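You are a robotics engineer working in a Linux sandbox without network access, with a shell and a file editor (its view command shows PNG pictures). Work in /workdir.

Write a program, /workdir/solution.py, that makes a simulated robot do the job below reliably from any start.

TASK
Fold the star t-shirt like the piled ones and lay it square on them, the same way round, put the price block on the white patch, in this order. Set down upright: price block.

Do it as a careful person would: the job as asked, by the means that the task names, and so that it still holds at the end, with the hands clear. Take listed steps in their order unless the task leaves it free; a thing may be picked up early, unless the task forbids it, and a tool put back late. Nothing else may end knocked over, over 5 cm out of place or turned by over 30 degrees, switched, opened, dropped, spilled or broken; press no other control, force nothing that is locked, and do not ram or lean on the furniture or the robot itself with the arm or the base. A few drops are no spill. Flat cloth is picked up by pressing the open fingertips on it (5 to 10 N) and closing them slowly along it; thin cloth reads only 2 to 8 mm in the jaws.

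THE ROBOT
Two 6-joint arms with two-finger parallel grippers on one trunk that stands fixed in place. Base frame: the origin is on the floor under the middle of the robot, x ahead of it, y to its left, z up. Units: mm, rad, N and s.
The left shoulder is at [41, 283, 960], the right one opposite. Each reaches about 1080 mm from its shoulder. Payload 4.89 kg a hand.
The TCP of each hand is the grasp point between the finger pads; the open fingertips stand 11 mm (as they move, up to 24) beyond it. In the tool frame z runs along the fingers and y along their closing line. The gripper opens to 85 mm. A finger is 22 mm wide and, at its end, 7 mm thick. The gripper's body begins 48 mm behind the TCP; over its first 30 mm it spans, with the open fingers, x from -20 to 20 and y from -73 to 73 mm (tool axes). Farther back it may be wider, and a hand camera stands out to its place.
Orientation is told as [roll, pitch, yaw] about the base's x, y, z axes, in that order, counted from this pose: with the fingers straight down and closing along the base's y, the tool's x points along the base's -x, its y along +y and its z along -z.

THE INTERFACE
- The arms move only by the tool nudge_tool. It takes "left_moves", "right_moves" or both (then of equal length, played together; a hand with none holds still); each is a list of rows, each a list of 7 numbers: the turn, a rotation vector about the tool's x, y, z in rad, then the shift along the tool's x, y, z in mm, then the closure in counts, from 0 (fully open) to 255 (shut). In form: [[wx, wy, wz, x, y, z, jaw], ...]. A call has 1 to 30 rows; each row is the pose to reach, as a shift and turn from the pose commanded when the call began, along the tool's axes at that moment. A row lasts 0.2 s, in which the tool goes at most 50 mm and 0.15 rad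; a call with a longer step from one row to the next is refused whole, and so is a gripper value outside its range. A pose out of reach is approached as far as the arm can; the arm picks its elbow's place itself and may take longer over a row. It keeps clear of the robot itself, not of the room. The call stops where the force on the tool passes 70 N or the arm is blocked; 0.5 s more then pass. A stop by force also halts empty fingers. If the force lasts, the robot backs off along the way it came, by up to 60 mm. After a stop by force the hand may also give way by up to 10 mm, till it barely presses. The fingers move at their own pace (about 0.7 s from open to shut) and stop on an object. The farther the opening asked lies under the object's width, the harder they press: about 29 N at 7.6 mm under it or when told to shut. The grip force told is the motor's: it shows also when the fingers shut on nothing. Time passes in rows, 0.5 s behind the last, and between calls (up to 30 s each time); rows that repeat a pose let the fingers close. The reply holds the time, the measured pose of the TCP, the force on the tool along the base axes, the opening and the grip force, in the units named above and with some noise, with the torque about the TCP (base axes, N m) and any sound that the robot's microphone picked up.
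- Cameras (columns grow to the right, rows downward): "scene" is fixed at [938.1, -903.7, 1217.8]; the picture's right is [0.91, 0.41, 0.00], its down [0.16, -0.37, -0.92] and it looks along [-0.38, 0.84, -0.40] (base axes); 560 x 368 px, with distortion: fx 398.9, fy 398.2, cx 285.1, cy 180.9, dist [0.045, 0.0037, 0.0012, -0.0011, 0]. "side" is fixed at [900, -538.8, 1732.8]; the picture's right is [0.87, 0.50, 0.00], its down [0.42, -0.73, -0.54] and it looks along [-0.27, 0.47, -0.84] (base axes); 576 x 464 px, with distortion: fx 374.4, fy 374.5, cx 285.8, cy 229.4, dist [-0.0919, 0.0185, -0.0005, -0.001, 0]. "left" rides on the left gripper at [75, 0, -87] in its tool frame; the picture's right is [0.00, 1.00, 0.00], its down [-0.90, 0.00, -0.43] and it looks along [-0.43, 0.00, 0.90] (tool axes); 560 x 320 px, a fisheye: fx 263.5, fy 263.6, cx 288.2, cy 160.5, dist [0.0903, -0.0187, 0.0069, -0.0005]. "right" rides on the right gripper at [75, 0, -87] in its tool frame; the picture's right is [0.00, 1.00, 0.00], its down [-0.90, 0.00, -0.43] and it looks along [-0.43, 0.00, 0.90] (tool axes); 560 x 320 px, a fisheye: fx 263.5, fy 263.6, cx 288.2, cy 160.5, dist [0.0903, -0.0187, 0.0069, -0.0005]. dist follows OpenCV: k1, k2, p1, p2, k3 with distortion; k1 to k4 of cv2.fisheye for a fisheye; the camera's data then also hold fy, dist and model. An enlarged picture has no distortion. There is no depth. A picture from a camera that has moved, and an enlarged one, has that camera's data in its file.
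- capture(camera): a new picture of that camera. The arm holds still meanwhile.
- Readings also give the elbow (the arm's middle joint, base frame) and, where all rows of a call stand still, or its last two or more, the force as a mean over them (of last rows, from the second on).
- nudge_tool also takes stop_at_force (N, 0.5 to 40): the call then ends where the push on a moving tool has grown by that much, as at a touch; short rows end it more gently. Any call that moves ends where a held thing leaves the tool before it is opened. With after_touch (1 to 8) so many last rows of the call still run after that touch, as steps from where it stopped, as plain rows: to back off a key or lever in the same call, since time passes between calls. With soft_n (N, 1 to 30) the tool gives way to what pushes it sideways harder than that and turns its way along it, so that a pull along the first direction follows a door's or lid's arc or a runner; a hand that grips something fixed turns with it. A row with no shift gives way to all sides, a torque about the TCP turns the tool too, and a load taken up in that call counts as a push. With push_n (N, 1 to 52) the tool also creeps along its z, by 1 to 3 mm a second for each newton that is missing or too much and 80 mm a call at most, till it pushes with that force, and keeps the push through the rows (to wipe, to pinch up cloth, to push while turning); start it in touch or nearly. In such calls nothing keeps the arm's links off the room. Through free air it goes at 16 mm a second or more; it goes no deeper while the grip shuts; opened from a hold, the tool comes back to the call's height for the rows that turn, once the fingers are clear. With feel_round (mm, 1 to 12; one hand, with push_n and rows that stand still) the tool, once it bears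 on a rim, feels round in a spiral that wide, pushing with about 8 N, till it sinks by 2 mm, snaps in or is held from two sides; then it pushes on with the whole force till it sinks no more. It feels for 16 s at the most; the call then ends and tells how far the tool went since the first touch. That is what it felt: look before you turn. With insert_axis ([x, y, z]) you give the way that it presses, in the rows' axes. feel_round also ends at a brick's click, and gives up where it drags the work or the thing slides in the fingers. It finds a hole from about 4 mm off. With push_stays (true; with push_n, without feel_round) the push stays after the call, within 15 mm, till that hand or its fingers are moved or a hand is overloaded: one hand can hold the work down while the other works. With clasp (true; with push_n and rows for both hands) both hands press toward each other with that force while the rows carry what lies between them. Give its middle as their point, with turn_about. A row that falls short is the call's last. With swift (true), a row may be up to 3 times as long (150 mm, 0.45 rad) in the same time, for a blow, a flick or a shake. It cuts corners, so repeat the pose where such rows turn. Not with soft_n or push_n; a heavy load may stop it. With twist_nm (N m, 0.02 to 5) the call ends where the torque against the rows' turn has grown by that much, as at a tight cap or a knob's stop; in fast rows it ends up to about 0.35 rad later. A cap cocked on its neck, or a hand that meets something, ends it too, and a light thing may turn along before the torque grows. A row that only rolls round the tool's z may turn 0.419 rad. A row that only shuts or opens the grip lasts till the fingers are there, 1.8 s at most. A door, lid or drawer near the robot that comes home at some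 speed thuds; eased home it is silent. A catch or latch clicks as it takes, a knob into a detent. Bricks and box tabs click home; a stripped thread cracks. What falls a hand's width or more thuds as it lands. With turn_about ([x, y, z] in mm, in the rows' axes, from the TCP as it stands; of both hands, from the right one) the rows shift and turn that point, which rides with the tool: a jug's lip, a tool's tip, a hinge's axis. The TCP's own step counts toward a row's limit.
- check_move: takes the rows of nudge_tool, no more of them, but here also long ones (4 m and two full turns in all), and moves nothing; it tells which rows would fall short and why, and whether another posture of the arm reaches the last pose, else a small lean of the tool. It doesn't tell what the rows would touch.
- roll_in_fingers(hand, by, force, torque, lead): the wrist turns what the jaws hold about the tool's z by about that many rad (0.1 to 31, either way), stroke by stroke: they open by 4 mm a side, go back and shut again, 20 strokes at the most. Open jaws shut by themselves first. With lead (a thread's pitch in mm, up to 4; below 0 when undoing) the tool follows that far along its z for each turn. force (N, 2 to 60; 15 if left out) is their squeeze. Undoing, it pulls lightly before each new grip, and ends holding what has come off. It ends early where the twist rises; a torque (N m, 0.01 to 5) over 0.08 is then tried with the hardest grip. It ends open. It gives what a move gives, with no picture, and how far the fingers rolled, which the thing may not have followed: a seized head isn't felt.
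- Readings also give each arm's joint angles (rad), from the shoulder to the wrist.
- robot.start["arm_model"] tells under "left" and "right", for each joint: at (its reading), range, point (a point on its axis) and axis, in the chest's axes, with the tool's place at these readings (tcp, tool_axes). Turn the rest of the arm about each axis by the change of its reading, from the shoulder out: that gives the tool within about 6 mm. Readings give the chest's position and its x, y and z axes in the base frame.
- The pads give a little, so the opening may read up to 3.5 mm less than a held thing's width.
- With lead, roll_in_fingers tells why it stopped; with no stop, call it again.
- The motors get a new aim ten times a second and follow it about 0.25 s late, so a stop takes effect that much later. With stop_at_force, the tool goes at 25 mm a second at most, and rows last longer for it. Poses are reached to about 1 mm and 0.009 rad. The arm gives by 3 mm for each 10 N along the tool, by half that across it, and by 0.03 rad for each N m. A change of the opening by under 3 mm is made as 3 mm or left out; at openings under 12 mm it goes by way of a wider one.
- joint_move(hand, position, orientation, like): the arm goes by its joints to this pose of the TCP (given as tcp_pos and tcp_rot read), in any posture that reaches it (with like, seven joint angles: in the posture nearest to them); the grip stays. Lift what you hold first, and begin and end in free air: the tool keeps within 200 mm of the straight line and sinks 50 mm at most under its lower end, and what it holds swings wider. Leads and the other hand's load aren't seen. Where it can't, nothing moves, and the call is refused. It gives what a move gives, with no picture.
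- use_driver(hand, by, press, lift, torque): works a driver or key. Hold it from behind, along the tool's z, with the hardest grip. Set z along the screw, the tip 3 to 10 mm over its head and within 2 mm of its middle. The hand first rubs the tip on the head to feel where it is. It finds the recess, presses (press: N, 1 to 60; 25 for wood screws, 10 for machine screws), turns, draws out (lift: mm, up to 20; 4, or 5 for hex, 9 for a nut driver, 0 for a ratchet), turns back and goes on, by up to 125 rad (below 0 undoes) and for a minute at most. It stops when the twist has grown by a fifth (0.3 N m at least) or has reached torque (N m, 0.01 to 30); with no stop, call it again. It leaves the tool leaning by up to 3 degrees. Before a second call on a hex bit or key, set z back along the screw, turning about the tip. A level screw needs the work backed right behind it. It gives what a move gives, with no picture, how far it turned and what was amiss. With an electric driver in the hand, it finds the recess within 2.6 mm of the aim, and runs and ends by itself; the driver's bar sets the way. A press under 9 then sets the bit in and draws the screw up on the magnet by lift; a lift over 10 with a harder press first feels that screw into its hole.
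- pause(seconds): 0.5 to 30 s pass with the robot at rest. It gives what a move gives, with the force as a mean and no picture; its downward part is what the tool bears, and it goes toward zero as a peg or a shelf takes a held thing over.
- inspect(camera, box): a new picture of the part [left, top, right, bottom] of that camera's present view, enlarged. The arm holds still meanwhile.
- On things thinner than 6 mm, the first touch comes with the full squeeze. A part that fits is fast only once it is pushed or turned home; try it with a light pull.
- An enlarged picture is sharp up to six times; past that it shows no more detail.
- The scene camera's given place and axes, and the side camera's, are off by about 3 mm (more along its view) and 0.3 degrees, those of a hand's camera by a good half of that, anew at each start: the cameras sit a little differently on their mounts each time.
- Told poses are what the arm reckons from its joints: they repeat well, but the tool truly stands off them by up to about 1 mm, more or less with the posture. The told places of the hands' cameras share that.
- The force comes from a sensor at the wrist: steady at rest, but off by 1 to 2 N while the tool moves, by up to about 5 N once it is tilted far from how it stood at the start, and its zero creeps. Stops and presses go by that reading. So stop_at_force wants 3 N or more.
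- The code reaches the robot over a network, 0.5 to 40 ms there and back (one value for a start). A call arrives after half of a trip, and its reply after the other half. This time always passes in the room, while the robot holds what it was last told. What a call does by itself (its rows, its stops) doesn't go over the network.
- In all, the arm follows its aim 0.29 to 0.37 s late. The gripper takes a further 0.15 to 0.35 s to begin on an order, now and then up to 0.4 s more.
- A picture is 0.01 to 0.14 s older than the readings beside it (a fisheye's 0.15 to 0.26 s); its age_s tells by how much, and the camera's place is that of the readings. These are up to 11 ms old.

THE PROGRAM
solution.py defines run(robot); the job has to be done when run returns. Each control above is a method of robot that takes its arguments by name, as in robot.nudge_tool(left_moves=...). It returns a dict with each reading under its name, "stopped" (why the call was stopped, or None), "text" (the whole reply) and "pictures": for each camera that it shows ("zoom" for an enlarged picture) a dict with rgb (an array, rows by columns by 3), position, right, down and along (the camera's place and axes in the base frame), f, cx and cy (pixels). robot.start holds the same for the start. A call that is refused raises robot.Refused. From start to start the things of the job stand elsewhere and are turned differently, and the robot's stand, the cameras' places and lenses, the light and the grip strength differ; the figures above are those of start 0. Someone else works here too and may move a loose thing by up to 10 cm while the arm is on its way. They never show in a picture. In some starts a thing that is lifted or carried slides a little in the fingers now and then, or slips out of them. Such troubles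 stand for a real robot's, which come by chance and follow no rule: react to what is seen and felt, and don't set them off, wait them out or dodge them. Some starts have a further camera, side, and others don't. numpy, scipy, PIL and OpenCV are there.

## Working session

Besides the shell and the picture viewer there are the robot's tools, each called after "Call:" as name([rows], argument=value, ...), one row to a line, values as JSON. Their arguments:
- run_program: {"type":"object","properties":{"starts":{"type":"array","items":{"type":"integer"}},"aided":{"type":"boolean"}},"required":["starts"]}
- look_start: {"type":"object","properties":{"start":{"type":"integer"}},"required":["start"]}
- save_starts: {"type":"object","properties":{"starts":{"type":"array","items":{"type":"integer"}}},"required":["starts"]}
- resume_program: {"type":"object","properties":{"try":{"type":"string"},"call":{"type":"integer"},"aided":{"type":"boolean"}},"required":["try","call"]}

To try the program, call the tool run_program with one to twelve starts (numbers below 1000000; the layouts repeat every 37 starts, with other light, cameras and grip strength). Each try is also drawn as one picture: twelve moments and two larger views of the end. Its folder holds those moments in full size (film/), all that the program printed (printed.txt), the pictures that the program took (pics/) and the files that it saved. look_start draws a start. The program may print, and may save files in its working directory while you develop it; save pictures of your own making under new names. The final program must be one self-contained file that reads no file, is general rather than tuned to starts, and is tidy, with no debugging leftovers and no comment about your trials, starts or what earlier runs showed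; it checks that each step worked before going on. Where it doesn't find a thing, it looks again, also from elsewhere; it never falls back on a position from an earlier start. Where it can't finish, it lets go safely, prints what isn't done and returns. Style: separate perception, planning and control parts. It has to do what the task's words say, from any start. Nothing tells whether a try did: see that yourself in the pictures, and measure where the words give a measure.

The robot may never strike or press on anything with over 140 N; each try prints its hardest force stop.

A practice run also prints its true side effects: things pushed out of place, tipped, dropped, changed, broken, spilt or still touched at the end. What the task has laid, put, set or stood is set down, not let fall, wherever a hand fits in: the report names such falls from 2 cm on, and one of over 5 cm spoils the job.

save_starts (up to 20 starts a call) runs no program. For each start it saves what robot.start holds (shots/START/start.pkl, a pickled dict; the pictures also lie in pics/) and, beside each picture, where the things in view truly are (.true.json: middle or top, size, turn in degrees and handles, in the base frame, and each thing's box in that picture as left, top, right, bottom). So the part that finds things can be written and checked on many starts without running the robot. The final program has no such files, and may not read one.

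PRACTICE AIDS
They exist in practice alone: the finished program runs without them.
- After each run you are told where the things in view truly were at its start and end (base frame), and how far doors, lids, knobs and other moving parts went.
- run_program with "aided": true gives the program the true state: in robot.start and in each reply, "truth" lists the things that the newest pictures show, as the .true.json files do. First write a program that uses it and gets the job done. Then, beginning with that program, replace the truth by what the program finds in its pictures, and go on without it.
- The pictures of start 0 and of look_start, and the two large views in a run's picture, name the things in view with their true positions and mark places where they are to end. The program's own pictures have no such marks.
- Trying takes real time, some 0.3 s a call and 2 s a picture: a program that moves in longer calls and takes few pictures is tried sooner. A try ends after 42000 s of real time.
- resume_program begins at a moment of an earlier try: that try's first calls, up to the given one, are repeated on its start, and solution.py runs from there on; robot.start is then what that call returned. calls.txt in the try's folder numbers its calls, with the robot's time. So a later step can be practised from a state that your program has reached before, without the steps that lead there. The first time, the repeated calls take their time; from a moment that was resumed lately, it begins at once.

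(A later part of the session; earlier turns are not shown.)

```bash
cd /workdir; cat dev/f3_plan.py
```

```text
# --------------------------------------------------------------------------
# Planning. A waypoint is (TCP, orientation, opening); what it leaves out or gives as None is kept.
# A grip is (fingertips, orientation), and an arm leans outwards from it as far as its reach needs.
# --------------------------------------------------------------------------

HANG_HEIGHT = 620.0
SIDE_FOLD = -88.0
FULL_REACH = 1078.0
BESIDE_PATCH = -78.0  # where the block rides on the board
SIDE_LEANS = [{"left": left, "right": right} for left, right in ((0, 0), (0.3, 0.2), (0.55, 0.35), (0.8, 0.5))]

# Where the hands take the two ends of the pinched side fold over the pile, as (v, z): out to the left
# while the loose side settles, then back to the right. Repeating this takes the pleats out of that side.
STROKE = {"left": [(-22, 328), (178, 156), (80, 135), (-10, 75), (-74, 24)],
          "right": [(-72, 328), (123, 152), (61, 114), (-15, 65), (-62, 24)]}
STROKES = 3
FOLD_SPOTS = [(50, -60), (-20, -60), (-88, -60), (-92, 0), (-88, 60), (-40, 60), (10, 60), (60, 60)]


class Site:
    """What stands where, as last seen."""

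    def __init__(self):
        self.table = None  # on the near edge, with u onto the table; the free room begins a half board to its left
        self.table_end = None  # v of the table's left end
        self.slant = 0.0  # by how much the shirt is spread with its collar turned towards the table's edge
        self.patch = self.board_home = self.board_aside = self.tub = self.tub_home = None
        self.pile = self.pile_size = self.pile_shirt = None  # at the height of the pile's top

    def tub_aside(self, shift):
        """Where the tub is out of the way and still stands safely; farther back if the board is to come far towards it."""
        u = np.clip(self.table.local(self.tub_home.origin)[0], 250 if shift > 100 else 190, 260)
        return self.table.at(u, self.table_end - 72)

    def board(self):
        """The frame on the table under the middle of the board that carries the pile and the patch."""
        return self.table.under(self.patch.point(PATCH_TO_BOARD, 0), self.patch.angle - self.table.angle)

    def board_to(self, goal):
        """How far the board has to go to the left to stand abreast of a frame."""
        return (goal.origin - self.board().origin) @ self.table.v

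    def board_in_to(self, goal):
        """How far the board has to go onto the table to stand as deep as a frame."""
        return (goal.origin - self.board().origin) @ self.table.u

    def on_support(self, block):
        """The block's frame at the height of what it stands on."""
        support = self.patch if self.board().beyond(block.origin, BOARD_SIZE) < 0 else self.table
        return support.under(block.origin, block.angle - support.angle)


def stands_within(block, spot):
    """Whether the block stands wholly on a spot of the patch's size."""
    corners = [block.point(a * BLOCK_SIZE[0] / 2, b * BLOCK_SIZE[1] / 2) for a in (-1, 1) for b in (-1, 1)]
    return spot.beyond(corners, PATCH_SIZE).max() < 1


def lean(arm, tip, rot, least=0.0, gap=0.0):
    """The waypoint for a grip."""
    axis = np.cross(heading(arm.outward(tip)), UP)
    for tilt in np.arange(least, 1.45, 0.05):
        leaning = turn(axis * tilt) @ rot
        if arm.reaches(tip - leaning[:, 2] * tip_reach(gap), leaning):
            return tip - leaning[:, 2] * tip_reach(gap), leaning, gap
    raise Trouble("a place is out of reach")


def least_tilt(arm, tip, direction, start=0.0):
    """The least tilt along a bearing, from start on, at which the fingers reach a point from above; or None."""
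    outwards = np.sign(np.cos(arm.outward(tip) - direction))
    for tilt in start + outwards * np.arange(0, 1.0, 0.05):
        rot = tool_frame(direction, tilt)
        if all(arm.reaches(tip + UP * z - rot[:, 2] * 22, rot) for z in (0, 60)):
            return tilt
    return None


def view_from_above(arm, points, direction, steepest=1.5):
    """The waypoint from which the hand's camera sees the points, as steeply as the reach allows."""
    ahead, aside = heading(direction), heading(direction + np.pi / 2)
    for slope in np.arange(steepest, 0.5, -0.08):
        for distance in range(300, 700, 20):
            camera = points.mean(0) - distance * (ahead * np.cos(slope) - UP * np.sin(slope))
            angles = np.arctan2((points - camera) @ ahead, camera[2] - points[:, 2])
            if np.ptp(angles) < 0.68 and np.abs((points - camera) @ aside).max() < distance:
                break
        rot = tool_frame(direction, angles.max() - 0.1 - CAMERA_SLANT)
        if arm.reaches(camera - rot @ CAMERA_IN_TOOL + 8 * UP, rot):
            return camera - rot @ CAMERA_IN_TOOL, rot, JAW_WIDTH
    raise Trouble("a view is out of reach")


def view_from_beside(point, direction):
    """The waypoint from which the hand's camera looks level at a point."""
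    rot = tool_frame(direction, np.pi / 2 - CAMERA_SLANT)
    return point - 300 * heading(direction) - rot @ CAMERA_IN_TOOL, rot, JAW_WIDTH


def parking(arms, table, hand):
    """The waypoint at which a hand waits: over the table's edge, unless that is too near to its arm's base or too far."""
    base = table.local(arms[hand].base)[0]
    u = np.clip(0, base + 380, base + 650)
    tip = table.point(u, 640 if hand == "left" else u - 20, 230)
    return lean(arms[hand], tip, tool_frame(table.angle), gap=JAW_WIDTH)


def hanging_place(arms, table):
    """The frame on the table over which both arms can best get at a hanging shirt."""
    def cost(place):
        radii = [arm.radius(place.origin) for arm in arms.values()]
        return dist(place.origin, table.point(170, 300)) + 5 * (max(690 - min(radii), 0) + max(max(radii) - 950, 0))

    return min((table.at(u, v) for u in range(130, 420, 10) for v in range(0, 400, 10)), key=cost)


def passing_place(arms, table):
    """The nearest frame to that over which the shirt may swing or sink without touching the board."""
    u, v = table.local(hanging_place(arms, table).origin)
    return table.at(u, max(v, 210))


def spreading_lane(table, slant):
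    """The frame along whose u axis the shirt is spread."""
    return table.at(190, 395 - 180 * slant, -slant).at(-190, 0)


def abreast(frame, u, z, width, rots=None):
    """Grips on both sides of a frame's u axis."""
    return {h: (frame.point(u, SIDE[h] * width / 2, z), rots[h] if rots else tool_frame(frame.angle)) for h in HANDS}


def way_through(arms, steps, cramped=False):
    """Both hands' waypoints for steps of (grips, least lean). Cramped hands lean only as far as their reach needs."""
    return {h: [lean(arms[h], *grips[h], 0.0 if cramped else least) for grips, least in steps] for h in HANDS}


def in_reach(arms, grips):
    if any(arms[h].radius(tip) > 1065 for h, (tip, _) in grips.items()):
        return False
    try:
        return bool(way_through(arms, [(grips, 0.6)]))
    except Trouble:
        return False


def ways_apart(arms, table, choices):
    """Ways for hands that work close together, for choices of (steps of grips, how far each hand leans to its side)."""
    for steps, leans in choices:
        if any(arms[h].radius(grips[h][0]) > FULL_REACH for grips in steps for h in HANDS):
            continue
        rolls = {h: turn(table.u * -SIDE[h] * leans[h]) for h in HANDS}
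        try:
            yield {h: [lean(arms[h], grips[h][0], rolls[h] @ grips[h][1]) for grips in steps] for h in HANDS}
        except Trouble:
            continue


def askew_lay(arms, table, place, width, cramped):
    """Two ways that draw the shirt, held by opposite corners, over the table's edge and onto the table.

    The line of the hands is turned so that the left arm does not end over the shoulder, which the right one takes next."""
    start = -285 if cramped else -325
    wanted = np.clip((500 - table.local(arms["left"].base)[1]) / 400, 0, 0.3)
    options = [(u, angle) for u in range(310, 200, -10) for angle in np.arange(wanted, -0.32, -0.05)]
    for u, angle in sorted(options, key=lambda o: -o[0] - 100 * o[1]):
        frame = table.at(u, 375 + 70 * max(angle, 0), angle)
        if in_reach(arms, abreast(frame, 0, 25, width)):
            level = abreast(table.at(table.local(place.origin)[0], 355), 0, 390, width - 50)
            return (way_through(arms, [(level, 0.8), (abreast(frame, start - 10, 355, width - 30), 0.4)], cramped),
                    way_through(arms, [(abreast(frame, along, z, width), least)
                                       for along, z, least in ((start, 290, 0.3), (-85, 70, 0.2), (0, 25, 0.2))], cramped))
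    raise Trouble("the table is out of reach")


def turned_over(arm, tip, direction, tilt):
    """The waypoint for shut fingers that lean back from a bearing, camera up, turned further if the reach needs it."""
    for more in np.arange(0, 0.85, 0.1):
        rot = tool_frame(direction + more, -tilt)
        if arm.reaches(tip - rot[:, 2] * tip_reach(0), rot):
            return tip - rot[:, 2] * tip_reach(0), rot, 0.0
    raise Trouble("a place is out of reach")


def flat_lay(arms, table, slant, grips, chest_up, covered):
    """Two ways that lift the shirt by its near side and draw it out flat.

    It is drawn towards the table's edge if it lay chest up, and else away from it, which turns it over.
    If its free hem corner covered it, the held one is twisted, and the left hand turns over to undo that."""
    lane = spreading_lane(table, slant)
    rots = {"left": tool_frame(lane.angle), "right": tool_frame(table.angle + np.pi / 2)}
    width, held = 368, dist(grips["left"][0], grips["right"][0]) - 4
    far = next((u for u in range(380, 200, -10) if in_reach(arms, abreast(lane, u + 30 * covered, 380, width + 12, rots))), 200)
    raised = {h: (at_height(tip, lane.origin[2] + 150), rot) for h, (tip, rot) in grips.items()}
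    if chest_up:
        start, draw = far, ((far, 370, 0.6), (100, 70, 0.4), (20, 22, 0.2))
    else:
        end = min(far - 50, 310)
        start, draw = -40, ((-40, 290, 0.4), (end - 80, 70, 0.2), (end, 22, 0.1))
    over = 100 if covered else far - 60
    lift = way_through(arms, [(raised, 0.2), (abreast(lane, over, 400, held, rots), 0.5),
                              (abreast(lane, start, 400, width, rots), 0.6)], slant > 0)
    lay = way_through(arms, [(abreast(lane, u, z, width, rots), least) for u, z, least in draw], slant > 0)
    if slant and not chest_up:  # the right hand ends over the pile
        lay["right"][1:] = [lean(arms["right"], lane.point(u, -width / 2, max(z, 70)), rots["right"]) for u, z, _ in draw[1:]]
    if covered:
        def corner(u, z, span, tilt):
            return turned_over(arms["left"], lane.point(u + 30, span / 2 - 16, z), lane.angle + 2.0, tilt)

        lift["left"][1:] = corner(over, 400, held, 1.15), corner(start, 400, width, 1.15)
        lay["left"] = [corner(u, z, width, tilt) for (u, z, _), tilt in zip(draw, (1.15, 0.95, 0.55))]
    return lift, lay


class Pinch:
    """Fingers that close on cloth at a point, from an opening span, across the bearing direction.

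    The finger to the right of that bearing runs lower by drop. The hand tilts along the bearing by tilt at
    least, and further the way of the sign of apart where the other hand is in its way."""

    def __init__(self, point, direction, span, drop=0.0, tilt=0.0, apart=0):
        self.point, self.direction, self.span, self.drop = point, direction, span, drop
        self.least, self.tilt, self.apart = tilt, tilt, apart

    def settle(self, arm, more=0.0):
        """Chooses the tilt; returns whether the point can be reached."""
        self.tilt = least_tilt(arm, self.point, self.direction, self.least + more * self.apart)
        return self.tilt is not None

    def waypoint(self, lift=0.0, share=1.0):
        gap = self.span * share
        rot = turn(heading(self.direction) * self.drop / (max(gap, 14) + 7)) @ tool_frame(self.direction, self.tilt)
        lift += 0.8 * PAD_HALF_WIDTH * abs(rot[2, 0])
        return self.point + UP * lift - rot[:, 2] * tip_reach(gap), rot, gap


def waist_pinches(table, shirt, rim, twist):
    """Where to take the spread shirt at both ends of the line that halves it."""
    waist = -221
    across = rim[np.abs(rim[:, 0] - waist) < 10, 1]
    hem_off = abs(rim[np.abs(rim[:, 1]) < 60, 0].min() + SHIRT_LENGTH)
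    corner_off = np.linalg.norm(rim - HALF_OUTLINE[HEM - 1], axis=1).min()
    if max(hem_off, corner_off) > 47 or across.max() < SHIRT_HALF_WIDTH - 30 or across.min() > SIDE_FOLD - 10:
        raise Trouble("the shirt does not lie flat")
    near = max(across.min(), -SHIRT_HALF_WIDTH) + 16
    near += max(16 - table.local(shirt.point(waist, near))[0], 0)
    far = min(across.max(), SHIRT_HALF_WIDTH) - 17
    direction = shirt.angle + np.pi / 2
    return {"left": Pinch(shirt.point(waist, far, 3), direction, 32),
            "right": Pinch(shirt.point(waist, near, 3), direction + twist, 32, apart=1)}


def side_pinches(shirt, waist, cramped, shoulder=-26, tilt=0.3):
    """Where to take the doubled shirt on its right side fold: next to the waist, at u = waist, and at u = shoulder."""
    twist, drop = (-0.55, 0.0) if cramped else (0.55, 2.5)
    return {"left": Pinch(shirt.point(waist + 20, SIDE_FOLD, 5), shirt.angle, 34, tilt=min(tilt, 0.6), apart=1),
            "right": Pinch(shirt.point(shoulder, SIDE_FOLD, 5), shirt.angle + twist, 42, drop, apart=-1)}


def stroke_tilt(arm, pile):
    """The tilt that the left hand needs over the pile. It pinches with that too, since tilting later would pleat the cloth."""
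    return min(least_tilt(arm, pile.point(-87, STROKE["left"][-1][0]), pile.angle, 0.3) or 0.7, 0.7)


def half_lay(arms, site, shirt, pinches, shift):
    """Ways that lift the shirt at its waist and lay it down doubled, chest up, where it can be pinched again."""
    ends = {h: shirt.local(pinch.point) for h, pinch in pinches.items()}
    middle, width = (ends["left"] + ends["right"]) / 2, dist(ends["left"], ends["right"]) + 6
    start = shirt.at(*middle)

    def grips(frame, u, z, tilted=0.0):
        rots = {h: tool_frame(pinch.direction + frame.angle - shirt.angle, pinch.tilt * tilted) for h, pinch in pinches.items()}
        return abreast(frame, u, z, width, rots)

    def choices():
        options = [(v, angle, leans) for v in (440, 410, 480, 520, 560) if v >= 380 + shift
                   for angle in (0, -0.15, 0.15, 0.3, 0.45) for leans in SIDE_LEANS]
        for v, angle, leans in sorted(options, key=lambda o: abs(o[0] - 440) / 150 + 2 * abs(o[1]) + o[2]["left"]):
            fold = site.table.at(178, v, angle - np.pi / 2)
            next_pinches = side_pinches(fold.at(SHIRT_LENGTH / 2, 15), -SHIRT_LENGTH / 2, site.slant > 0)
            camera_clear = site.tub.beyond(next_pinches["left"].point - 125 * fold.u, TUB_SIZE) > 25
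            if camera_clear and all(pinch.settle(arms[h]) for h, pinch in next_pinches.items()):
                goal = fold.at(0, middle[1])
                yield [grips(start, 0, 60, 1.0), grips(start, 60, 250, 0.5), grips(goal, 280, 255),
                       grips(goal, 265, 215), grips(goal, 95, 60), grips(goal, 0, 20)], leans

    return ways_apart(arms, site.table, choices())


def pile_lay(arms, site, shirt, pinches, waist):
    """Choices of ways that lift the doubled shirt by its side fold, and of ways that take it onto the pile."""
    left, right = pinches["left"], pinches["right"]
    span = dist(left.point, right.point) + 6
    start = shirt.under((left.point + right.point) / 2)
    goal = site.pile.at(shirt.local(start.origin)[0] - waist / 2 + 5, 0)
    twist, high = right.direction - shirt.angle, goal.origin[2] - start.origin[2] + 365
    stroke, peel = np.array([STROKE[h] for h in HANDS], float).swapaxes(0, 1), 50 if site.slant else 110

    def grips(frame, spots, share=0.0, back=0.0):
        """Both ends at their (v, z), with the hands that share of the way from their first tilts to their last."""
        half = np.sqrt(span**2 - dist(*spots)**2) / 2
        return {"left": (frame.point(-half, *spots[0]), tool_frame(frame.angle, left.tilt * (1 - share) + back * share)),
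                "right": (frame.point(half, *spots[1]),
                          tool_frame(frame.angle + twist * (1 - 0.7 * share), right.tilt * (1 - share)))}

    def carry(back):
        first, last, swing = start.point(0, peel), goal.point(0, stroke[0, 1, 0]), wrap(goal.angle - start.angle)
        steps = [grips(start.under(first + s * (last - first), s * swing), [(0, high)] * 2, s, back) for s in np.arange(1, 7) / 6]
        return steps + [grips(goal, spots, 1.0, back) for spots in stroke]

    rise = [grips(start, [spot] * 2) for spot in ((0, 90), (peel - 40, 220), (peel, high - 30))]
    choices = (stroke_tilt(arms["left"], site.pile), 0, 0.3), (0.3, 0.2, 0.3), (0.15, 0.35, 0.3), (0, 0.55, 0.4), (0, 0.8, 0.5)
    return (ways_apart(arms, site.table, ((rise, leans) for leans in SIDE_LEANS)),
            ways_apart(arms, site.table, ((carry(tilt), dict(zip(HANDS, leans))) for tilt, *leans in choices)))


def smoothing(arm, pile):
    """The way along which the half-open fingertips press down the folds of the shirt on the pile."""
    way = []
    for u, v in FOLD_SPOTS:
        spot = Pinch(pile.point(u, v, 13), pile.angle, 30)
        if spot.settle(arm):
            way += [spot.waypoint(lift) for lift in (50, 50, 10, 0, 0, 50, 50)]
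    return way


def needed_room(arm, site):
    """What it takes for the right arm to spread the shirt and to reach the pile's far end.

    That is how far the board has to go to the right and towards the robot, and the slant of the spreading lane."""
    def collar(room, out):
        return arm.radius(site.pile.point(92 - out, STROKE["right"][1][0] - room))

    for room, slant in (0, 0), (100, 0), (150, 0), (150, 0.45), (150, 0.6), (150, 0.75):
        lane = spreading_lane(site.table.at(0, -room), slant)
        draw, waist = lane.point(360 if slant else 330, -190), lane.point(75, -5)
        out = np.clip(collar(room, 0) - 1010, 0, 135) if slant else 0
        if arm.radius(waist) < 1025 and max(arm.radius(draw), collar(room, out)) < FULL_REACH:
            return room, out, slant
    raise Trouble("the right arm does not reach enough of the table")


def needed_shift(arm, site):
    """How far to the left the board has to go, once the shirt is doubled, for the left arm to reach the stroke's end."""
    corner = site.board_aside.point(PATCH_TO_PILE - PATCH_TO_BOARD - 92, STROKE["left"][-1][0] - 5)
    if arm.radius(corner) < 1020:
        return 0
    return next((shift for shift in (60, 80, 100) if arm.radius(corner + shift * site.table.v) < 1005), 130)


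def board_push(arms, board, goal):
    """The hand whose spread fingertips push the board sideways to a frame, and its waypoints before and after."""
    side = np.sign(board.local(goal.origin)[1])
    touch = -side * (BOARD_SIZE[1] / 2 + PAD_HALF_WIDTH)
    ends = board.at(5, touch - 16 * side, side * np.pi / 2), goal.at(5, touch, side * np.pi / 2)
    for hand in HANDS[::-1]:
        tilts = [least_tilt(arms[hand], end.origin, end.angle, 0.2) for end in ends]
        if None not in tilts and min(tilts) > -0.27:
            tilt = max(tilts, key=lambda t: abs(t - 0.2))
            return hand, *(Pinch(end.origin + UP, end.angle, 76, tilt=tilt).waypoint() for end in ends)
    raise Trouble("the board is out of reach")


def board_draw(arm, board, way):
    """The waypoints between which spread fingertips move the board that far along its u axis.

    They press on it in front of the pile to draw it out, and bear on its near edge to push it in."""
    u, run_up, z = (-104, 0, BOARD_HEIGHT) if way < 0 else (-BOARD_SIZE[0] / 2 - PAD_HALF_WIDTH, 16, 3)
    tilt = least_tilt(arm, board.point(u + max(way, 0), 0), board.angle, 0.15)
    if tilt is None:
        raise Trouble("the board is out of reach")
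    return [Pinch(board.point(at, 0, z), board.angle, 66, tilt=tilt).waypoint() for at in (u - run_up, u + way)]


def hinders_push(block, board):
    """Whether the block stands where the fingers come down to push the board to the left."""
    return board.at(5, -BOARD_SIZE[1] / 2 - 40).beyond(block.origin, np.array([185, 80])) < 0


def wall_grips(arm, tubs):
    """The poses in which the fingers straddle the right wall of the tub, for its places."""
    walls = [tub.point(0, -TUB_SIZE[1] / 2, TUB_HEIGHT - 8) for tub in tubs]
    tilts = [least_tilt(arm, wall - 22 * UP, tub.angle) for wall, tub in zip(walls, tubs)]
    if None in tilts:
        raise Trouble("the tub is out of reach")
    return [(wall, tool_frame(tub.angle, max(tilts) + 0.1)) for wall, tub in zip(walls, tubs)]


def sleeve_grip(shirt):
    """The hand and the point by which a lying shirt is taken up anew: the right hand at the tip of a sleeve."""
    return "right", shirt.point(-116, 220)


def belly_grip(shirt, u=-290):
    """The same for a shirt that lies square to the table: the left hand low on its near half."""
    return "left", shirt.point(u, -70)


def hem_side(thinning, misses):
    """The side, 1 for the left, on which the hem of a badly laid shirt is taken to lie.

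    A thin right end speaks for the right, and so does each miss after taking it to be on the left."""
    return -1 if thinning + 0.3 * misses**2 > 0.5 else 1


def pick_up_point(arms, site, shirt, first, near):
    """The hand that takes a lying shirt, and where: well inside its silhouette, as near to a point as can be."""
    view = shirt.view
    free = ((shirt.depth > 15) & (view.u > 25) & (np.abs(site.tub.beyond(view.points, TUB_SIZE)) > 50)
            & (site.board().beyond(view.points, BOARD_SIZE) > 45))
    for hand in first, OTHER[first]:
        points = view.points[free & (arms[hand].radius(view.points) < 1030)]
        if len(points):
            return hand, points[np.linalg.norm(points - near, axis=1).argmin()] + 12 * UP
    raise Trouble("the shirt lies where no hand can take it")


def block_grips(arms, block, spot):
    """The hand that moves the block to a spot, and its poses at both ends, with the fingers across the block's width."""
    poses = [(frame.point(0, 0, BLOCK_HEIGHT - 3), tool_frame(spot.angle + np.pi / 2 + wrap(frame.angle - spot.angle, np.pi)))
             for frame in (block, spot)]
    for hand in HANDS[::-1]:
        if all(arms[hand].reaches(p + 90 * UP, rot) for p, rot in poses):
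            return hand, *poses
    raise Trouble("the price block is out of reach")
```

```bash
cd /workdir; cat dev/f4_rig.py; sed -n 1,200p dev/f5_job.py
```

```text
# --------------------------------------------------------------------------
# Control
# --------------------------------------------------------------------------

class Rig:
    """The two arms and their cameras."""

    def __init__(self, robot):
        self.robot, self.state = robot, robot.start
        chest = np.array(robot.start["chest position"], float)
        self.arms = {h: Kinematics(robot.start["arm_model"][h], chest) for h in HANDS}
        self.aim = {h: self.measured(h) for h in HANDS}
        self.opening = {h: min(self.gap(h), JAW_WIDTH) for h in HANDS}

    def measured(self, hand):
        rot = Rotation.from_euler("xyz", self.state[hand + "_tcp_rot"]).as_matrix()
        return np.array(self.state[hand + "_tcp_pos"], float), rot @ FINGERS_DOWN

    def tip(self, hand):
        p, rot = self.aim[hand]
        return p + rot[:, 2] * tip_reach(self.opening[hand])

    def gap(self, hand):
        return self.state[hand + "_finger_gap"]

    def holds(self, hand):
        return self.opening[hand] < 1 and self.gap(hand) > 0.8

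    def _call(self, control, **arguments):
        try:
            reply = getattr(self.robot, control)(**arguments)
        except self.robot.Refused as refusal:
            raise Trouble(f"the robot refused a call: {refusal}") from refusal
        if "left_tcp_pos" in reply:
            self.state = reply
        return reply

    def _rows(self, paths):
        moves = {}
        for hand, path in paths.items():
            origin, axes = self.aim[hand]
            moves[hand + "_moves"] = [[*map(float, rotvec(axes.T @ rot)), *map(float, axes.T @ (p - origin)),
                                       int(round(255 * (1 - gap / JAW_WIDTH)))] for p, rot, gap in path]
        return moves

    def route(self, ways, speed=240.0, rest=0):
        """One pose a row through the waypoints of one or both hands, which pass them together."""
        now = {h: (*self.aim[h], self.opening[h]) for h in ways}
        paths = {h: [] for h in ways}
        for k in range(max(map(len, ways.values()))):
            ahead = {}
            for hand, way in ways.items():
                goal = (*way[min(k, len(way) - 1)], None, None)
                ahead[hand] = tuple(old if new is None else new for old, new in zip(now[hand], goal))
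            spins = {h: rotvec(now[h][1].T @ ahead[h][1]) for h in ways}
            count = int(np.ceil(max(max(dist(now[h][0], ahead[h][0]) / (0.2 * speed),
                                        np.linalg.norm(spins[h]) / 0.145, 1) for h in ways)))
            for hand in ways:
                (p, rot, gap), (q, _, new_gap) = now[hand], ahead[hand]
                for s in np.arange(1, count + 1) / count:
                    paths[hand].append((p + s * (q - p), rot @ turn(s * spins[hand]), gap + s * (new_gap - gap)))
                now[hand] = paths[hand][-1]
        return {h: path + path[-1:] * rest for h, path in paths.items()}

    def play(self, paths, **options):
        """Runs the rows. With stop_at_force, returns whether a touch ended them."""
        for first in range(0, max(map(len, paths.values())), 30):
            parts = {h: path[first:first + 30] for h, path in paths.items()}
            reply = self._call("nudge_tool", **self._rows(parts), **options)
            stopped, short = reply["stopped"], "short" in reply["text"]
            for hand, part in parts.items():
                p, rot, gap = part[-1]
                self.aim[hand] = self.measured(hand) if stopped or short or options else (p, rot)
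                self.opening[hand] = min(self.gap(hand), JAW_WIDTH) if stopped and self.gap(hand) > 30 else gap
            if stopped and "stop_at_force" in options:
                return True
            if stopped or any(dist(self.aim[h][0], part[-1][0]) > 45 for h, part in parts.items()):
                raise Trouble(f"a move ended early: {stopped or 'a pose is out of reach'}")
        return False

    def move(self, ways, speed=240.0, rest=0, **options):
        return self.play(self.route(ways, speed, rest), **options)

    def carry(self, ways, speed=200.0, rest=0):
        """A move with something in each moving hand, which has to be there still at its end."""
        self.move(ways, speed, rest)
        if not all(map(self.holds, ways)):
            raise Trouble("the load slipped out of a hand")

    def shut(self, hand):
        """Shuts the fingers and waits till they are there."""
        self.move({hand: [(None, None, 0)]}, rest=1)
        if self.gap(hand) > 3:
            self.move({hand: [(None, None, 0)]})

    def is_clear(self, ways):
        """Whether the arms can go these ways without getting in each other's."""
        paths = self.route(ways)
        count = max(map(len, paths.values()))
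        picks = np.linspace(count - 1, 0, min(count, 30)).round().astype(int)[::-1]
        rows = self._rows({h: [path[k] for k in picks] for h, path in paths.items()})
        return "short" not in self._call("check_move", **rows)["text"]

    def first_clear(self, choices):
        for ways in choices:
            if self.is_clear(ways):
                return ways
        raise Trouble("the arms find no clear way")

    def make_way(self, ways, **pace):
        """A move of empty hands, which go one after the other if they would get in each other's way."""
        if len(ways) < 2 or self.is_clear(ways):
            self.move(ways, **pace)
            return
        for hand in HANDS[::-1] if self.is_clear({"right": ways["right"]}) else HANDS:
            self.move({hand: ways[hand]}, **pace)

    def feel_height(self, hand, point):
        """The height of the surface a little below a point."""
        p, rot, gap = lean(self.arms[hand], point, tool_frame(self.arms[hand].outward(point)), gap=30.0)
        self.move({hand: [(p + 80 * UP, rot, gap), (p,)]})
        touched = self.move({hand: [(p - 45 * UP,)]}, 15, stop_at_force=4)
        height = self.tip(hand)[2] - PAD_HALF_WIDTH * abs(rot[2, 0]) - 1
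        self.move({hand: [(p + 80 * UP,)]})
        if not touched:
            raise Trouble("the table is not to be felt")
        return height

    def pinch(self, pinches):
        """Presses the open fingertips on cloth, closes them along it and eases it up. Returns whether each hand has some."""
        for more in (0, 0.25, 0.5, 0.7, 0.9):
            if not all(pinch.settle(self.arms[h], more) for h, pinch in pinches.items()):
                raise Trouble("the cloth is out of reach")
            if self.is_clear({h: [pinch.waypoint(70), pinch.waypoint()] for h, pinch in pinches.items()}):
                break
        self.move({h: [pinch.waypoint(70)] for h, pinch in pinches.items()})
        self.move({h: [pinch.waypoint(13), pinch.waypoint()] for h, pinch in pinches.items()})
        paths = {}
        for hand, pinch in pinches.items():
            closing = [pinch.waypoint(share=share) for share in (1, 1, 0.8, 0.6, 0.42, 0, 0, 0, 0)]
            paths[hand] = [(self.aim[hand][0] + p - closing[0][0], rot, gap) for p, rot, gap in closing]
        self.play(paths, push_n=7)
        try:
            self.carry({h: [(self.aim[h][0] + 24 * UP,)] for h in pinches}, 30, rest=1)
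        except Trouble:
            return False
        return True

    def let_go(self, hands, gap):
        """Opens the hands, draws them back along their fingers and raises them as far as there is room."""
        back, up = {}, {}
        for hand in hands:
            p, rot = self.aim[hand]
            back[hand] = [(p + UP * 0.5, None, gap), (p,), (p + UP * 0.5,), (p - rot[:, 2] * 35,)]
            up[hand] = [lean(self.arms[hand], p - rot[:, 2] * 11 + UP * 100, rot, gap=gap)]
        if self.is_clear({h: back[h] + up[h] for h in hands}):
            self.move({h: back[h] + up[h] for h in hands}, speed=150)
            return
        self.move(back, speed=150)
        for hand in HANDS[::-1]:
            if hand in hands and self.is_clear({hand: up[hand]}):
                self.move({hand: up[hand]}, speed=150)

    def capture(self, hand):
        return self._call("capture", camera=hand)["pictures"][hand]

    def enlarge(self, hand, points):
        """An enlarged picture of the part of the hand camera's view that holds these points."""
        whole = self.capture(hand)
        pixels, size = project(whole, points), np.array(whole["rgb"].shape[1::-1])
        low = np.clip(pixels.min(0) - 25, 0, size - 30)
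        high = np.clip(pixels.max(0) + 25, low + 30, size)
        return self._call("inspect", camera=hand, box=[int(x) for x in (*low, *high)])["pictures"]["zoom"]


# --------------------------------------------------------------------------
# The job
# --------------------------------------------------------------------------

LOOKOUTS = [{"left": (510, 400, 1310), "right": (510, -200, 1310)},
            {"left": (600, 150, 1310), "right": (600, -350, 1310)},
            {"left": (520, 600, 1310), "right": (560, 100, 1310)}]
PASSES, LAYS, MISFIT_LIMIT = 12, 4, 24.0
ASKEW = 2.43  # by how much the shirt lies turned when it is laid down by two opposite corners
FOUR_LAYERS = 3.05  # the least opening with both halves of the doubled shirt in the jaws

# How a hand tries for the lowest tip, as (slant, opening, bite, the thickest hold that it keeps). Below a
# sleeve, a hem corner and the other sleeve hang side by side: the left hand goes for the nearer one alone.
TIP_GRIPS = {"left": [(0.2, 54, 13, 3.3), (0.2, 54, 13, 3.3), (0.0, 66, 15, 4.0), (-0.1, 80, 20, 15.0)],
             "right": [(-0.03, 80, 15, 15.0), (-0.03, 80, 15, 15.0), (0.25, 80, 25, 15.0), (-0.25, 80, 35, 15.0)]}


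class Job:
    def __init__(self, robot):
        self.rig = Rig(robot)
        self.arms, self.site = self.rig.arms, Site()
        self.regrip = None  # the hand and the point by which the lying shirt is best taken up anew, if that is known
        self.tip_hand = None  # the hand that last took the shirt by a tip
        self.misses = 0  # how often in a row a badly laid shirt was taken up on the left

    # Looking

    def look(self, hand, frame, u_range, v_range, z=0.0, step=1.5, swing=0.0):
        """A top view from a hand's camera. The other hand makes way unless it holds something."""
        corners = np.array([frame.point(u, v, z) for u in u_range for v in v_range])
        arm, direction, other = self.arms[hand], self.site.table.angle + swing, OTHER[hand]
        if self.rig.holds(other):
            ways = self.rig.first_clear({hand: [view_from_above(arm, corners, direction - SIDE[hand] * 0.4 * k, 1.5 - 0.15 * k)]}
                                        for k in range(4))
        else:
            ways = {hand: [view_from_above(arm, corners, direction)], other: [parking(self.arms, self.site.table, other)]}
        self.rig.make_way(ways, rest=2)
        margin = np.array([-20, 20])
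        return TopView(self.rig.enlarge(hand, corners), frame, u_range + margin, v_range + margin, z, step)

    def seek(self, what, find, hand, *where):
        """What a finder makes of a top view, looking from other sides till it finds something."""
        reason = ""
        for swing in (0.0, 0.45, -0.45):
            try:
                found = find(self.look(hand, *where, swing=swing))
            except MISHAPS as trouble:
                found, reason = None, f": {trouble}"
            if found is not None:
                return found
        raise Trouble(f"{what} is not to be seen{reason}")

    def sight_board(self):
        for lookout in LOOKOUTS:
            self.rig.move({h: [(np.array(lookout[h], float), tool_frame(0, 0.2), JAW_WIDTH)] for h in HANDS}, rest=2)
            found = find_board([self.rig.capture(h) for h in HANDS])
            if found:
                return found
        raise Trouble("the pile and the white patch are not to be seen")

    def locate_pile(self):
        site = self.site
        site.pile, site.pile_size, site.pile_shirt = self.seek(
            "the pile", find_pile, "right", site.pile, (-140, 140), (-130, 130))

    def locate_patch(self):
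        site = self.site
        site.patch = self.seek("the white patch", find_patch, "right", site.patch, (-80, 80), (-130, 130), 0, 1.0)

    def follow_board(self, shift):
        """Finds the board again after it has moved by about that much."""
        site = self.site
        before, site.patch = site.board(), Frame(site.patch.origin + shift, site.patch.angle)
        self.locate_patch()
        site.pile = Frame(site.pile.origin + site.board().origin - before.origin, site.patch.angle)

    def locate_tub(self):
        site = self.site
        v_range = site.table_end - 510, site.table_end + 50
        site.tub = self.seek("the tub", find_tub, "left", site.table, (10, 410), v_range, TUB_HEIGHT, 2.0)

    def locate_block(self):
        site = self.site
        abreast_of_patch = site.table.at(0, site.table.local(site.patch.origin)[1])
        return site.on_support(
            self.seek("the price block", find_block, "right", abreast_of_patch, (0, 300), (-320, 110), BLOCK_HEIGHT + 4))

    def locate_shirt(self, where, v_range, about):
        """The frame of the shirt that lies chest up on the table, and its rim in that frame."""
        def find(view):
            shirt = find_star(view, about)
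            return shirt and (shirt, Silhouette(view).rim_in(shirt))

        return self.seek("the star", find, "left", where, (0, 400), v_range, 6)

    def survey(self):
        site = self.site
        board, star_height = self.sight_board()
        site.table = Frame(at_height(board.origin, self.rig.feel_height("right", board.point(60, 210, 12))), board.angle)
        site.patch = Frame(site.table.point(0, 0, BOARD_HEIGHT), board.angle)
        site.pile = Frame(site.patch.point(PATCH_TO_PILE, 0, star_height + 5), board.angle)
        edge = self.seek("the table's edge", find_edge, "left", site.table, (-140, 0), (170, 520), 0, 2.0)
        site.table = edge.at(0, edge.local(board.origin)[1])
        leftwards = site.table.at(0, 0, -np.pi / 2)
        end = self.seek("the table's end", find_edge, "left", leftwards, (-1000, -650), (40, 440), 0, 2.0)
        site.table_end = site.table.local(end.origin)[1]
        self.locate_pile()
        self.locate_patch()
        self.locate_tub()
        site.tub_home = site.tub
        site.board_home = site.board_aside = site.board()

    # The tub and the board

    def slide_tub(self, goal):
        rig, site = self.rig, self.site
        for _ in range(4):
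            if dist(site.tub.origin, goal.origin) < 20 and abs(wrap(site.tub.angle - goal.angle)) < 0.15:
                return
            (p, rot), (q, end_rot) = wall_grips(self.arms["left"], [site.tub, goal])
            try:
                rig.move({"left": [(p + 110 * UP, rot, 34), (p + 40 * UP,)]})
                if not rig.move({"left": [(p,)]}, stop_at_force=8):
                    rig.carry({"left": [(p - UP, rot, 0)]}, rest=3)
                    rig.carry({"left": [(p + 2 * UP,), (q + 2 * UP, end_rot), (q,)]})
            except Trouble as trouble:
                print(f"The tub: {trouble}.")
            rig.let_go(["left"], 30)
            self.locate_tub()
        raise Trouble("the tub does not go where it should")

    def return_tub(self):
        self.locate_tub()
        self.slide_tub(self.site.tub_home)

    def slide_board(self, goal):
        """Pushes the board along the table till it stands abreast of a frame."""
        rig, site = self.rig, self.site
        for _ in range(4):
            if abs(site.board_to(goal)) < 15:
                return
            if site.board_to(goal) > 0 and hinders_push(self.locate_block(), site.board()):
                self.place_block(BESIDE_PATCH)
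            hand, (p, rot, gap), (q, end_rot, _) = board_push(self.arms, site.board(), goal)
            rig.make_way({hand: [lean(self.arms[hand], p + 120 * UP, rot, gap=gap), (p + 40 * UP, rot)],
                          OTHER[hand]: [parking(self.arms, site.table, OTHER[hand])]})
            rig.move({hand: [(p - 6 * UP,)]}, stop_at_force=4)
            level = rig.aim[hand][0][2] + 0.5
            if level < p[2] + 4:
                rig.move({hand: [(at_height(p, level),), (at_height(q, level), end_rot)]}, stop_at_force=20)
            rig.move({hand: [(rig.aim[hand][0] - 15 * unit(q - p) + 3 * UP,)]})
            rig.let_go([hand], gap)
            self.follow_board((rig.aim[hand][0] - p) @ site.table.v * site.table.v)
        raise Trouble("the board does not go where it should")

    def draw_board(self, goal):
        """Draws the board part way out over the table's edge, or pushes it in again, till it stands as deep as a frame."""
        rig, site = self.rig, self.site
        for _ in range(5):
            way = np.clip(site.board_in_to(goal), -70, 70)
            if abs(way) < 15:
                return
            (p, rot, gap), (q, _, _) = board_draw(self.arms["right"], site.board(), way)
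            rig.make_way({"right": [(p + 90 * UP, rot, gap), (p + 15 * UP,)], "left": [parking(self.arms, site.table, "left")]})
            rig.move({"right": [(p,)]}, stop_at_force=4)
            if way < 0:
                rig.move({"right": [(p,), (p,), (q,)]}, 50, push_n=12)
            else:
                rig.move({"right": [(q,)]}, stop_at_force=20)
            moved = (rig.aim["right"][0] - p) @ site.table.u
            rig.let_go(["right"], gap)
            self.follow_board(moved / 2 * site.table.u)
        raise Trouble("the board does not go where it should")

    def return_board(self):
        site = self.site
        if site.board_in_to(site.board_home) > 30:
            self.draw_board(site.board_home.at(-8, 0))
        self.slide_board(site.board_home)

    def make_room(self):
        """Slides the tub aside, and the board too if the right arm needs that. The block then rides on the board."""
        site = self.site
        room, out, site.slant = needed_room(self.arms["right"], site)
        self.slide_tub(site.tub_aside(needed_shift(self.arms["left"], site)))
        if room:
            self.place_block(BESIDE_PATCH)
            site.board_aside = site.board_home.under(site.board_home.origin - room * site.table.v - out * site.table.u)
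            self.slide_board(site.board_aside)
            site.table, site.table_end = site.table.at(0, -room), site.table_end + room
        if out:
            self.draw_board(site.board_aside)

    # The shirt

    def take_from_tub(self):
        """Takes the shirt with the left hand if it is heaped in the tub; returns whether it was."""
        rig, site = self.rig, self.site
```

```bash
cd /workdir; sed -n 200,520p dev/f5_job.py
```

```text
        rig, site = self.rig, self.site
        view = self.look("left", site.tub, (-130, 130), (-150, 150), 40)
        heap = Silhouette(view, site.tub.beyond(view.points, TUB_SIZE) < 0)
        if heap.area < 12000:
            return False
        p = heap.middle()
        rot = tool_frame(site.table.angle, least_tilt(self.arms["left"], p, site.table.angle) or 0.0)
        for height in (58, 42, 30):
            rig.move({"left": [(p + 165 * UP, rot, 52), (p + height * UP,), (p + (height - 1) * UP, None, 0)]}, rest=4)
            if rig.holds("left"):
                return True
        raise Trouble("the fingers get no hold of the heap")

    def pick_up(self):
        """Takes the shirt from the tub, the table or the pile; returns the hand that holds it."""
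        site, regrip = self.site, self.regrip
        self.regrip = self.tip_hand = None
        if regrip is None and self.take_from_tub():
            return "left"
        view = self.look("left", site.table, (10, 450), (-280, site.table_end), 10, 2.5)
        shirt = Silhouette(view, site.board().beyond(view.points, BOARD_SIZE) > 20)
        if shirt.area > 5000:
            hand, point = pick_up_point(self.arms, site, shirt, *(regrip or ("left", shirt.middle())))
        else:
            hand, point = "right", site.pile.point(60, 55, 20)
        if hand == "right":
            self.rig.move({"left": [parking(self.arms, site.table, "left")]})
        if not any(self.rig.pinch({hand: Pinch(point, self.arms[hand].outward(point), span)}) for span in (40, 52, 60)):
            self.regrip = regrip
            raise Trouble("the fingers get no hold of the shirt")
        if regrip and regrip[0] == hand == "right" and dist(point, regrip[1]) < 40:
            self.tip_hand = hand
        return hand

    def hold_up(self, hand, other_waypoint):
        """Lifts the shirt to where it hangs free, while the other hand makes way."""
        arm, tip, place = self.arms[hand], self.rig.tip(hand), hanging_place(self.arms, self.site.table)
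        way = [lean(arm, place.point(0, 0, HANG_HEIGHT), tool_frame(arm.outward(place.origin)), 1.2)]
        if tip[2] < place.origin[2] + 330:
            way.insert(0, lean(arm, at_height(tip, place.origin[2] + 340), tool_frame(arm.outward(tip)), 0.5))
        self.rig.move({hand: way, OTHER[hand]: [other_waypoint]})

    def sight_lowest(self, hand, depth, slant):
        """The lowest tip of the shirt that hangs from the other hand, sought about that far down; or None."""
        rig, top = self.rig, self.rig.tip(OTHER[hand])
        tip, pics = top - depth * UP, []
        for swing, rest in (-0.55, 9), (0.45, 2), (0.0, 2):
            direction = self.arms[hand].outward(top) + SIDE[hand] * swing
            rig.move({hand: [view_from_beside(at_height(top, tip[2]), direction)]}, rest=rest)
            pics.append(rig.capture(hand))
            if len(pics) > 1 and (tip := lowest_tip(pics, top, self.site.table.origin[2] + 70, slant)) is None:
                break
        return tip

    def take_lowest(self, hand):
        """The hand takes the lowest tip of the shirt that hangs from the other. Returns how far down that was."""
        rig, top = self.rig, self.rig.tip(OTHER[hand])
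        rot = tool_frame(self.arms[hand].outward(top), 1.3)
        ahead = rot[:, 2]
        for depth, (slant, opening, bite, thickest) in zip((360, 400, 280, 440), TIP_GRIPS[hand]):
            if not rig.holds(OTHER[hand]):
                raise Trouble("the shirt slipped out of a hand")
            tip = self.sight_lowest(hand, depth, slant)
            if tip is None:
                continue
            p = tip + bite * UP - 3 * ahead
            rig.move({hand: [(p - 110 * ahead - 45 * UP, rot, opening), (p + 5 * ahead - 28 * UP,), (p + 5 * ahead,), (p,)]})
            rig.shut(hand)
            if rig.holds(hand) and rig.gap(hand) < thickest:
                self.tip_hand = hand
                return dist(top, tip)
            rig.move({hand: [(p - 3 * ahead, None, 70), (p - 3 * ahead,), (p - 120 * ahead - 20 * UP,)]})
        self.put_down()
        raise Trouble("the fingers get no hold of the lowest tip")

    def take_corners(self, holder):
        """Passes the shirt on by its lowest tips till both hands hold one, the left hand last. Returns their distance."""
        rig, table = self.rig, self.site.table
        place = passing_place(self.arms, table)
        self.hold_up(holder, parking(self.arms, table, OTHER[holder]))
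        while True:
            by_tip, taker = holder == self.tip_hand, OTHER[holder]
            length = self.take_lowest(taker)
            if by_tip and taker == "left":
                return length
            rig.carry(way_through(self.arms, [(abreast(place, 0, 420, 0.8 * min(length, 400)), 0.9)]), 240)
            p = rig.aim[holder][0]
            rig.move({holder: [(p + UP, None, JAW_WIDTH)]}, rest=2)
            back = min(220, self.arms[holder].radius(p) - 390) * heading(self.arms[holder].outward(place.origin))
            self.hold_up(taker, (p - back + 40 * SIDE[holder] * table.v,))
            holder = taker

    def lay_askew(self, length):
        """Lays the shirt down by two corners, of which the left hand keeps its own. Returns the frame between them."""
        rig, table = self.rig, self.site.table
        spread, lay = askew_lay(self.arms, table, hanging_place(self.arms, table), min(450, length + 20), self.site.slant > 0)
        rig.carry(spread, 240, rest=1)
        rig.carry(lay)
        left, right = map(rig.tip, HANDS)
        rig.let_go(["right"], 45)
        return Frame((left + right) / 2, bearing(left - right) - np.pi / 2)

    def locate_askew(self, line):
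        """The frame of the shirt that trails from that line with its hem in the left hand, and how much of its star shows."""
        silhouette = self.seek("the shirt", Silhouette, "right", self.site.table, (-10, 380), (140, 580), 5)
        shirt, share = silhouette.fit(outline(-CUFF, -NECK), line.angle - ASKEW)
        mirrored, mirrored_share = silhouette.fit(outline(NECK, CUFF), line.angle + ASKEW)
        if share > max(0.8, mirrored_share + 0.15):
            self.misses = 0
            return shirt, star_share(silhouette)
        straight, straight_share = silhouette.fit(lower_outline(), line.angle)
        if mirrored_share > max(0.85, share + 0.15):
            self.regrip, self.misses = sleeve_grip(mirrored), 0
        elif straight_share > 0.72:
            self.regrip, self.misses = belly_grip(straight), 0
        else:
            side = hem_side(taper(silhouette, line), self.misses)
            self.regrip, self.misses = ("left", line.point(-60, 50 * side)), self.misses + 1 if side > 0 else 0
        raise Trouble("it does not hang by the right corners")

    def lay_flat(self, line):
        """Takes the shoulder above the held hem corner and spreads the shirt by that side."""
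        rig, table, slant = self.rig, self.site.table, self.site.slant
        for inset in (0, 8, 16):
            shirt, star = self.locate_askew(line)
            shoulder = Pinch(shirt.point(-66 - inset, -145, 2), wrap(shirt.angle + np.pi + slant), 30 + inset, apart=1)
            if rig.pinch({"right": shoulder}):
                break
            rig.let_go(["right"], 45)
        else:
            raise Trouble("the fingers get no hold of the shoulder")
        grips = {"left": (rig.tip("left"), tool_frame(table.angle)),
                 "right": (rig.tip("right"), tool_frame(shoulder.direction, shoulder.tilt))}
        lift, lay = flat_lay(self.arms, table, slant, grips, chest_up=star > 0.01, covered=star < 0.7)
        rig.carry(lift, 240, rest=3)
        rig.carry(lay)
        rig.let_go(HANDS, 45)

    def double_up(self, shift):
        """Folds the hem half of the spread shirt under its chest half. Returns the frame of the fold."""
        rig, lane = self.rig, spreading_lane(self.site.table, self.site.slant)
        for _ in range(3):
            self.regrip, self.tip_hand = belly_grip(lane.at(165, -230, -np.pi / 2)), None
            shirt, rim = self.locate_shirt(lane, (-265, 215), lane.angle - np.pi / 2)
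            self.regrip = belly_grip(shirt)
            pinches = waist_pinches(self.site.table, shirt, rim, 1.3 * self.site.slant)
            if rig.pinch(pinches):
                self.regrip = None
                ways = rig.first_clear(half_lay(self.arms, self.site, shirt, pinches, shift))
                rig.carry({h: way[:3] for h, way in ways.items()}, rest=4)
                rig.carry({h: way[3:] for h, way in ways.items()}, 170)
                left, right = map(rig.tip, HANDS)
                rig.let_go(HANDS, 22)
                return Frame((left + right) / 2, bearing(left - right) - np.pi / 2)
            rig.let_go(HANDS, 32)
        raise Trouble("the fingers get no hold of the waist")

    def lay_on_pile(self, fold):
        """Lays the doubled shirt on the pile, turning both of its sides under on the way."""
        rig, site = self.rig, self.site
        self.locate_pile()
        for inset in (10, 18, 26, 26):
            shirt, rim = self.locate_shirt(site.table, site.table.local(fold.origin)[1] + np.array([-280, 80]), fold.angle)
            found, self.regrip = find_doubled(rim), belly_grip(shirt, -190)
            if found is None:
                raise Trouble("it is not evenly doubled")
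            waist, open_end = found
            shoulder = np.clip(open_end - inset, -65, -16 - inset)
            pinches = side_pinches(shirt, waist, site.slant > 0, shoulder, stroke_tilt(self.arms["left"], site.pile))
            aside = pinches["left"].point - 60 * shirt.u + 165 * UP
            rig.move({"left": [lean(self.arms["left"], aside, tool_frame(shirt.angle, 0.3), gap=34)]})
            if rig.pinch(pinches) and rig.gap("right") > FOUR_LAYERS:
                break
            rig.let_go(HANDS, 40)
        else:
            raise Trouble("the fingers get no hold of the side fold")
        self.regrip = None
        rise, carry = pile_lay(self.arms, site, shirt, pinches, waist)
        rig.carry(rig.first_clear(rise), 170)
        ways = rig.first_clear(carry)
        approach, above, out, back = ({h: ways[h][a:b] for h in HANDS} for a, b in ((0, 5), (5, 6), (6, 8), (8, 11)))
        rig.carry(approach)
        for _ in range(STROKES):
            rig.carry(above, rest=5)
            rig.carry(out, 150, rest=1)
            rig.carry(back, 150)
        rig.let_go(HANDS, 26)

    def smooth(self):
        """Presses the folds of the shirt on the pile flat."""
        self.rig.move({"left": [parking(self.arms, self.site.table, "left")]})
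        way = smoothing(self.arms["right"], self.site.pile)
        if way:
            self.rig.move({"right": way})

    def keep_one_hold(self):
        """Opens the hands but for one that holds the shirt and may keep it. Returns that hand, or None."""
        keeper = next((h for h in HANDS if self.rig.holds(h) and self.regrip is None), None)
        others = [h for h in HANDS if h != keeper and self.rig.opening[h] < 60]
        if others:
            self.rig.let_go(others, 60)
        return keeper

    def put_down(self):
        """Lays the shirt on the table if a hand still has it."""
        hand, table = self.keep_one_hold(), self.site.table
        if hand:
            self.hold_up(hand, parking(self.arms, table, OTHER[hand]))
            place = passing_place(self.arms, table).point(0, 180 if hand == "left" else 100, 40)
            self.rig.move({hand: [lean(self.arms[hand], place, tool_frame(self.arms[hand].outward(place)))]}, 150)
            self.rig.let_go([hand], 60)

    def fold_shirt(self):
        site, lays = self.site, 0
        shift = needed_shift(self.arms["left"], site)
        for _ in range(PASSES):
            try:
                if site.board_to(site.board_aside) < -25:
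                    self.put_down()
                    self.slide_board(site.board_aside)
                length = self.take_corners(self.keep_one_hold() or self.pick_up())
                self.lay_flat(self.lay_askew(length))
                fold = self.double_up(shift)
                self.slide_board(site.board_aside.at(0, shift))
                self.lay_on_pile(fold)
                succeeds(self.smooth, "pressing the folds flat")
                lays += 1
                off = self.seek("the pile", lambda view: misfit(view, site), "right", site.pile, (-140, 140), (-120, 120), 25)
                if off <= MISFIT_LIMIT:
                    return
                if lays == LAYS:
                    print(f"Not done well: the shirt lies on the pile, but {off:.0f} mm off.")
                    return
                raise Trouble(f"it lies {off:.0f} mm off the pile")
            except MISHAPS as trouble:
                print(f"The shirt is taken up anew: {trouble}.")
        raise Trouble("it did not come out right")

    # The price block

    def block_stayed(self, hand, block):
        """Whether the hand, from just above, sees the block between its fingers still."""
        around = [block.point(u, v, BLOCK_HEIGHT) for u in (-60, 60) for v in (-60, 60)]
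        again = find_block(TopView(self.rig.enlarge(hand, around), block, (-60, 60), (-60, 60), BLOCK_HEIGHT))
        return again is not None and block.beyond(again.origin, 0.7 * BLOCK_SIZE) < 0

    def move_block(self, block, spot, seen_twice):
        """Carries the block to a spot, low and lengthwise, so that it would not tip if it slipped."""
        rig = self.rig
        hand, (p, rot), (q, end_rot) = block_grips(self.arms, block, spot)
        try:
            rig.make_way({hand: [(p + 90 * UP, rot, 56)], OTHER[hand]: [parking(self.arms, self.site.table, OTHER[hand])]}, rest=2)
            if not (seen_twice or self.block_stayed(hand, block)):
                raise Trouble("it is no longer where it was seen")
            rig.move({hand: [(p + 32 * UP,)]})
            if rig.move({hand: [(p,)]}, stop_at_force=5):
                raise Trouble("the fingers met something")
            rig.carry({hand: [(p, rot, 0)]}, rest=4)
            if abs(rig.gap(hand) - BLOCK_SIZE[0]) > 6:
                raise Trouble("the fingers do not hold it across its width")
            over = q + 24 * UP
            rig.carry({hand: [(at_height(p, over[2]),), (over + spot.local(p)[1] * spot.v, end_rot), (over,)]}, 120, rest=1)
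            rig.move({hand: [(q - 3 * UP,)]}, 25, stop_at_force=4)
        finally:
            self.set_down_block(hand)

    def set_down_block(self, hand):
        """Opens the hand, first lowering what it may hold till that stands."""
        rig = self.rig
        p = rig.aim[hand][0]
        if rig.holds(hand) and abs(rig.state[hand + "_wrist_force"][2]) < 3 and p[2] > self.site.patch.origin[2] + 40:
            rig.move({hand: [(at_height(p, self.site.table.origin[2] + BLOCK_HEIGHT - 5),)]}, 25, stop_at_force=4)
        rig.let_go([hand], 56)

    def place_block(self, beside=0):
        """Stands the block on the patch, or on the board that far to the left of it."""
        self.locate_patch()
        spot, block = self.site.patch.at(0, beside), None
        for _ in range(6):
            before, block = block, self.locate_block()
            if stands_within(block, spot):
                return
            try:
                self.move_block(block, spot, before is not None and dist(before.origin, block.origin) < 6)
            except Trouble as trouble:
                print(f"The price block: {trouble}.")
        raise Trouble("the price block does not come to stand in its place")

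    # Ending

    def withdraw(self):
        self.rig.make_way({h: [parking(self.arms, self.site.table, h)] for h in HANDS})


def succeeds(step, what):
    try:
        step()
    except MISHAPS as trouble:
        print(f"Not done: {what}, as {trouble}.")
        return False
    return True


def run(robot):
    job = Job(robot)
    if not succeeds(job.survey, "the whole job"):
        return
    folded = succeeds(job.make_room, "folding the shirt") and succeeds(job.fold_shirt, "folding the shirt")
    if not folded:
        print("Not done: placing the price block, which comes after the shirt.")
        succeeds(job.put_down, "laying the shirt down")
    succeeds(job.return_board, "putting the board back")
    succeeds(job.return_tub, "putting the tub back")
    if folded:
        succeeds(job.place_block, "placing the price block")
    succeeds(job.withdraw, "taking the hands away")
```

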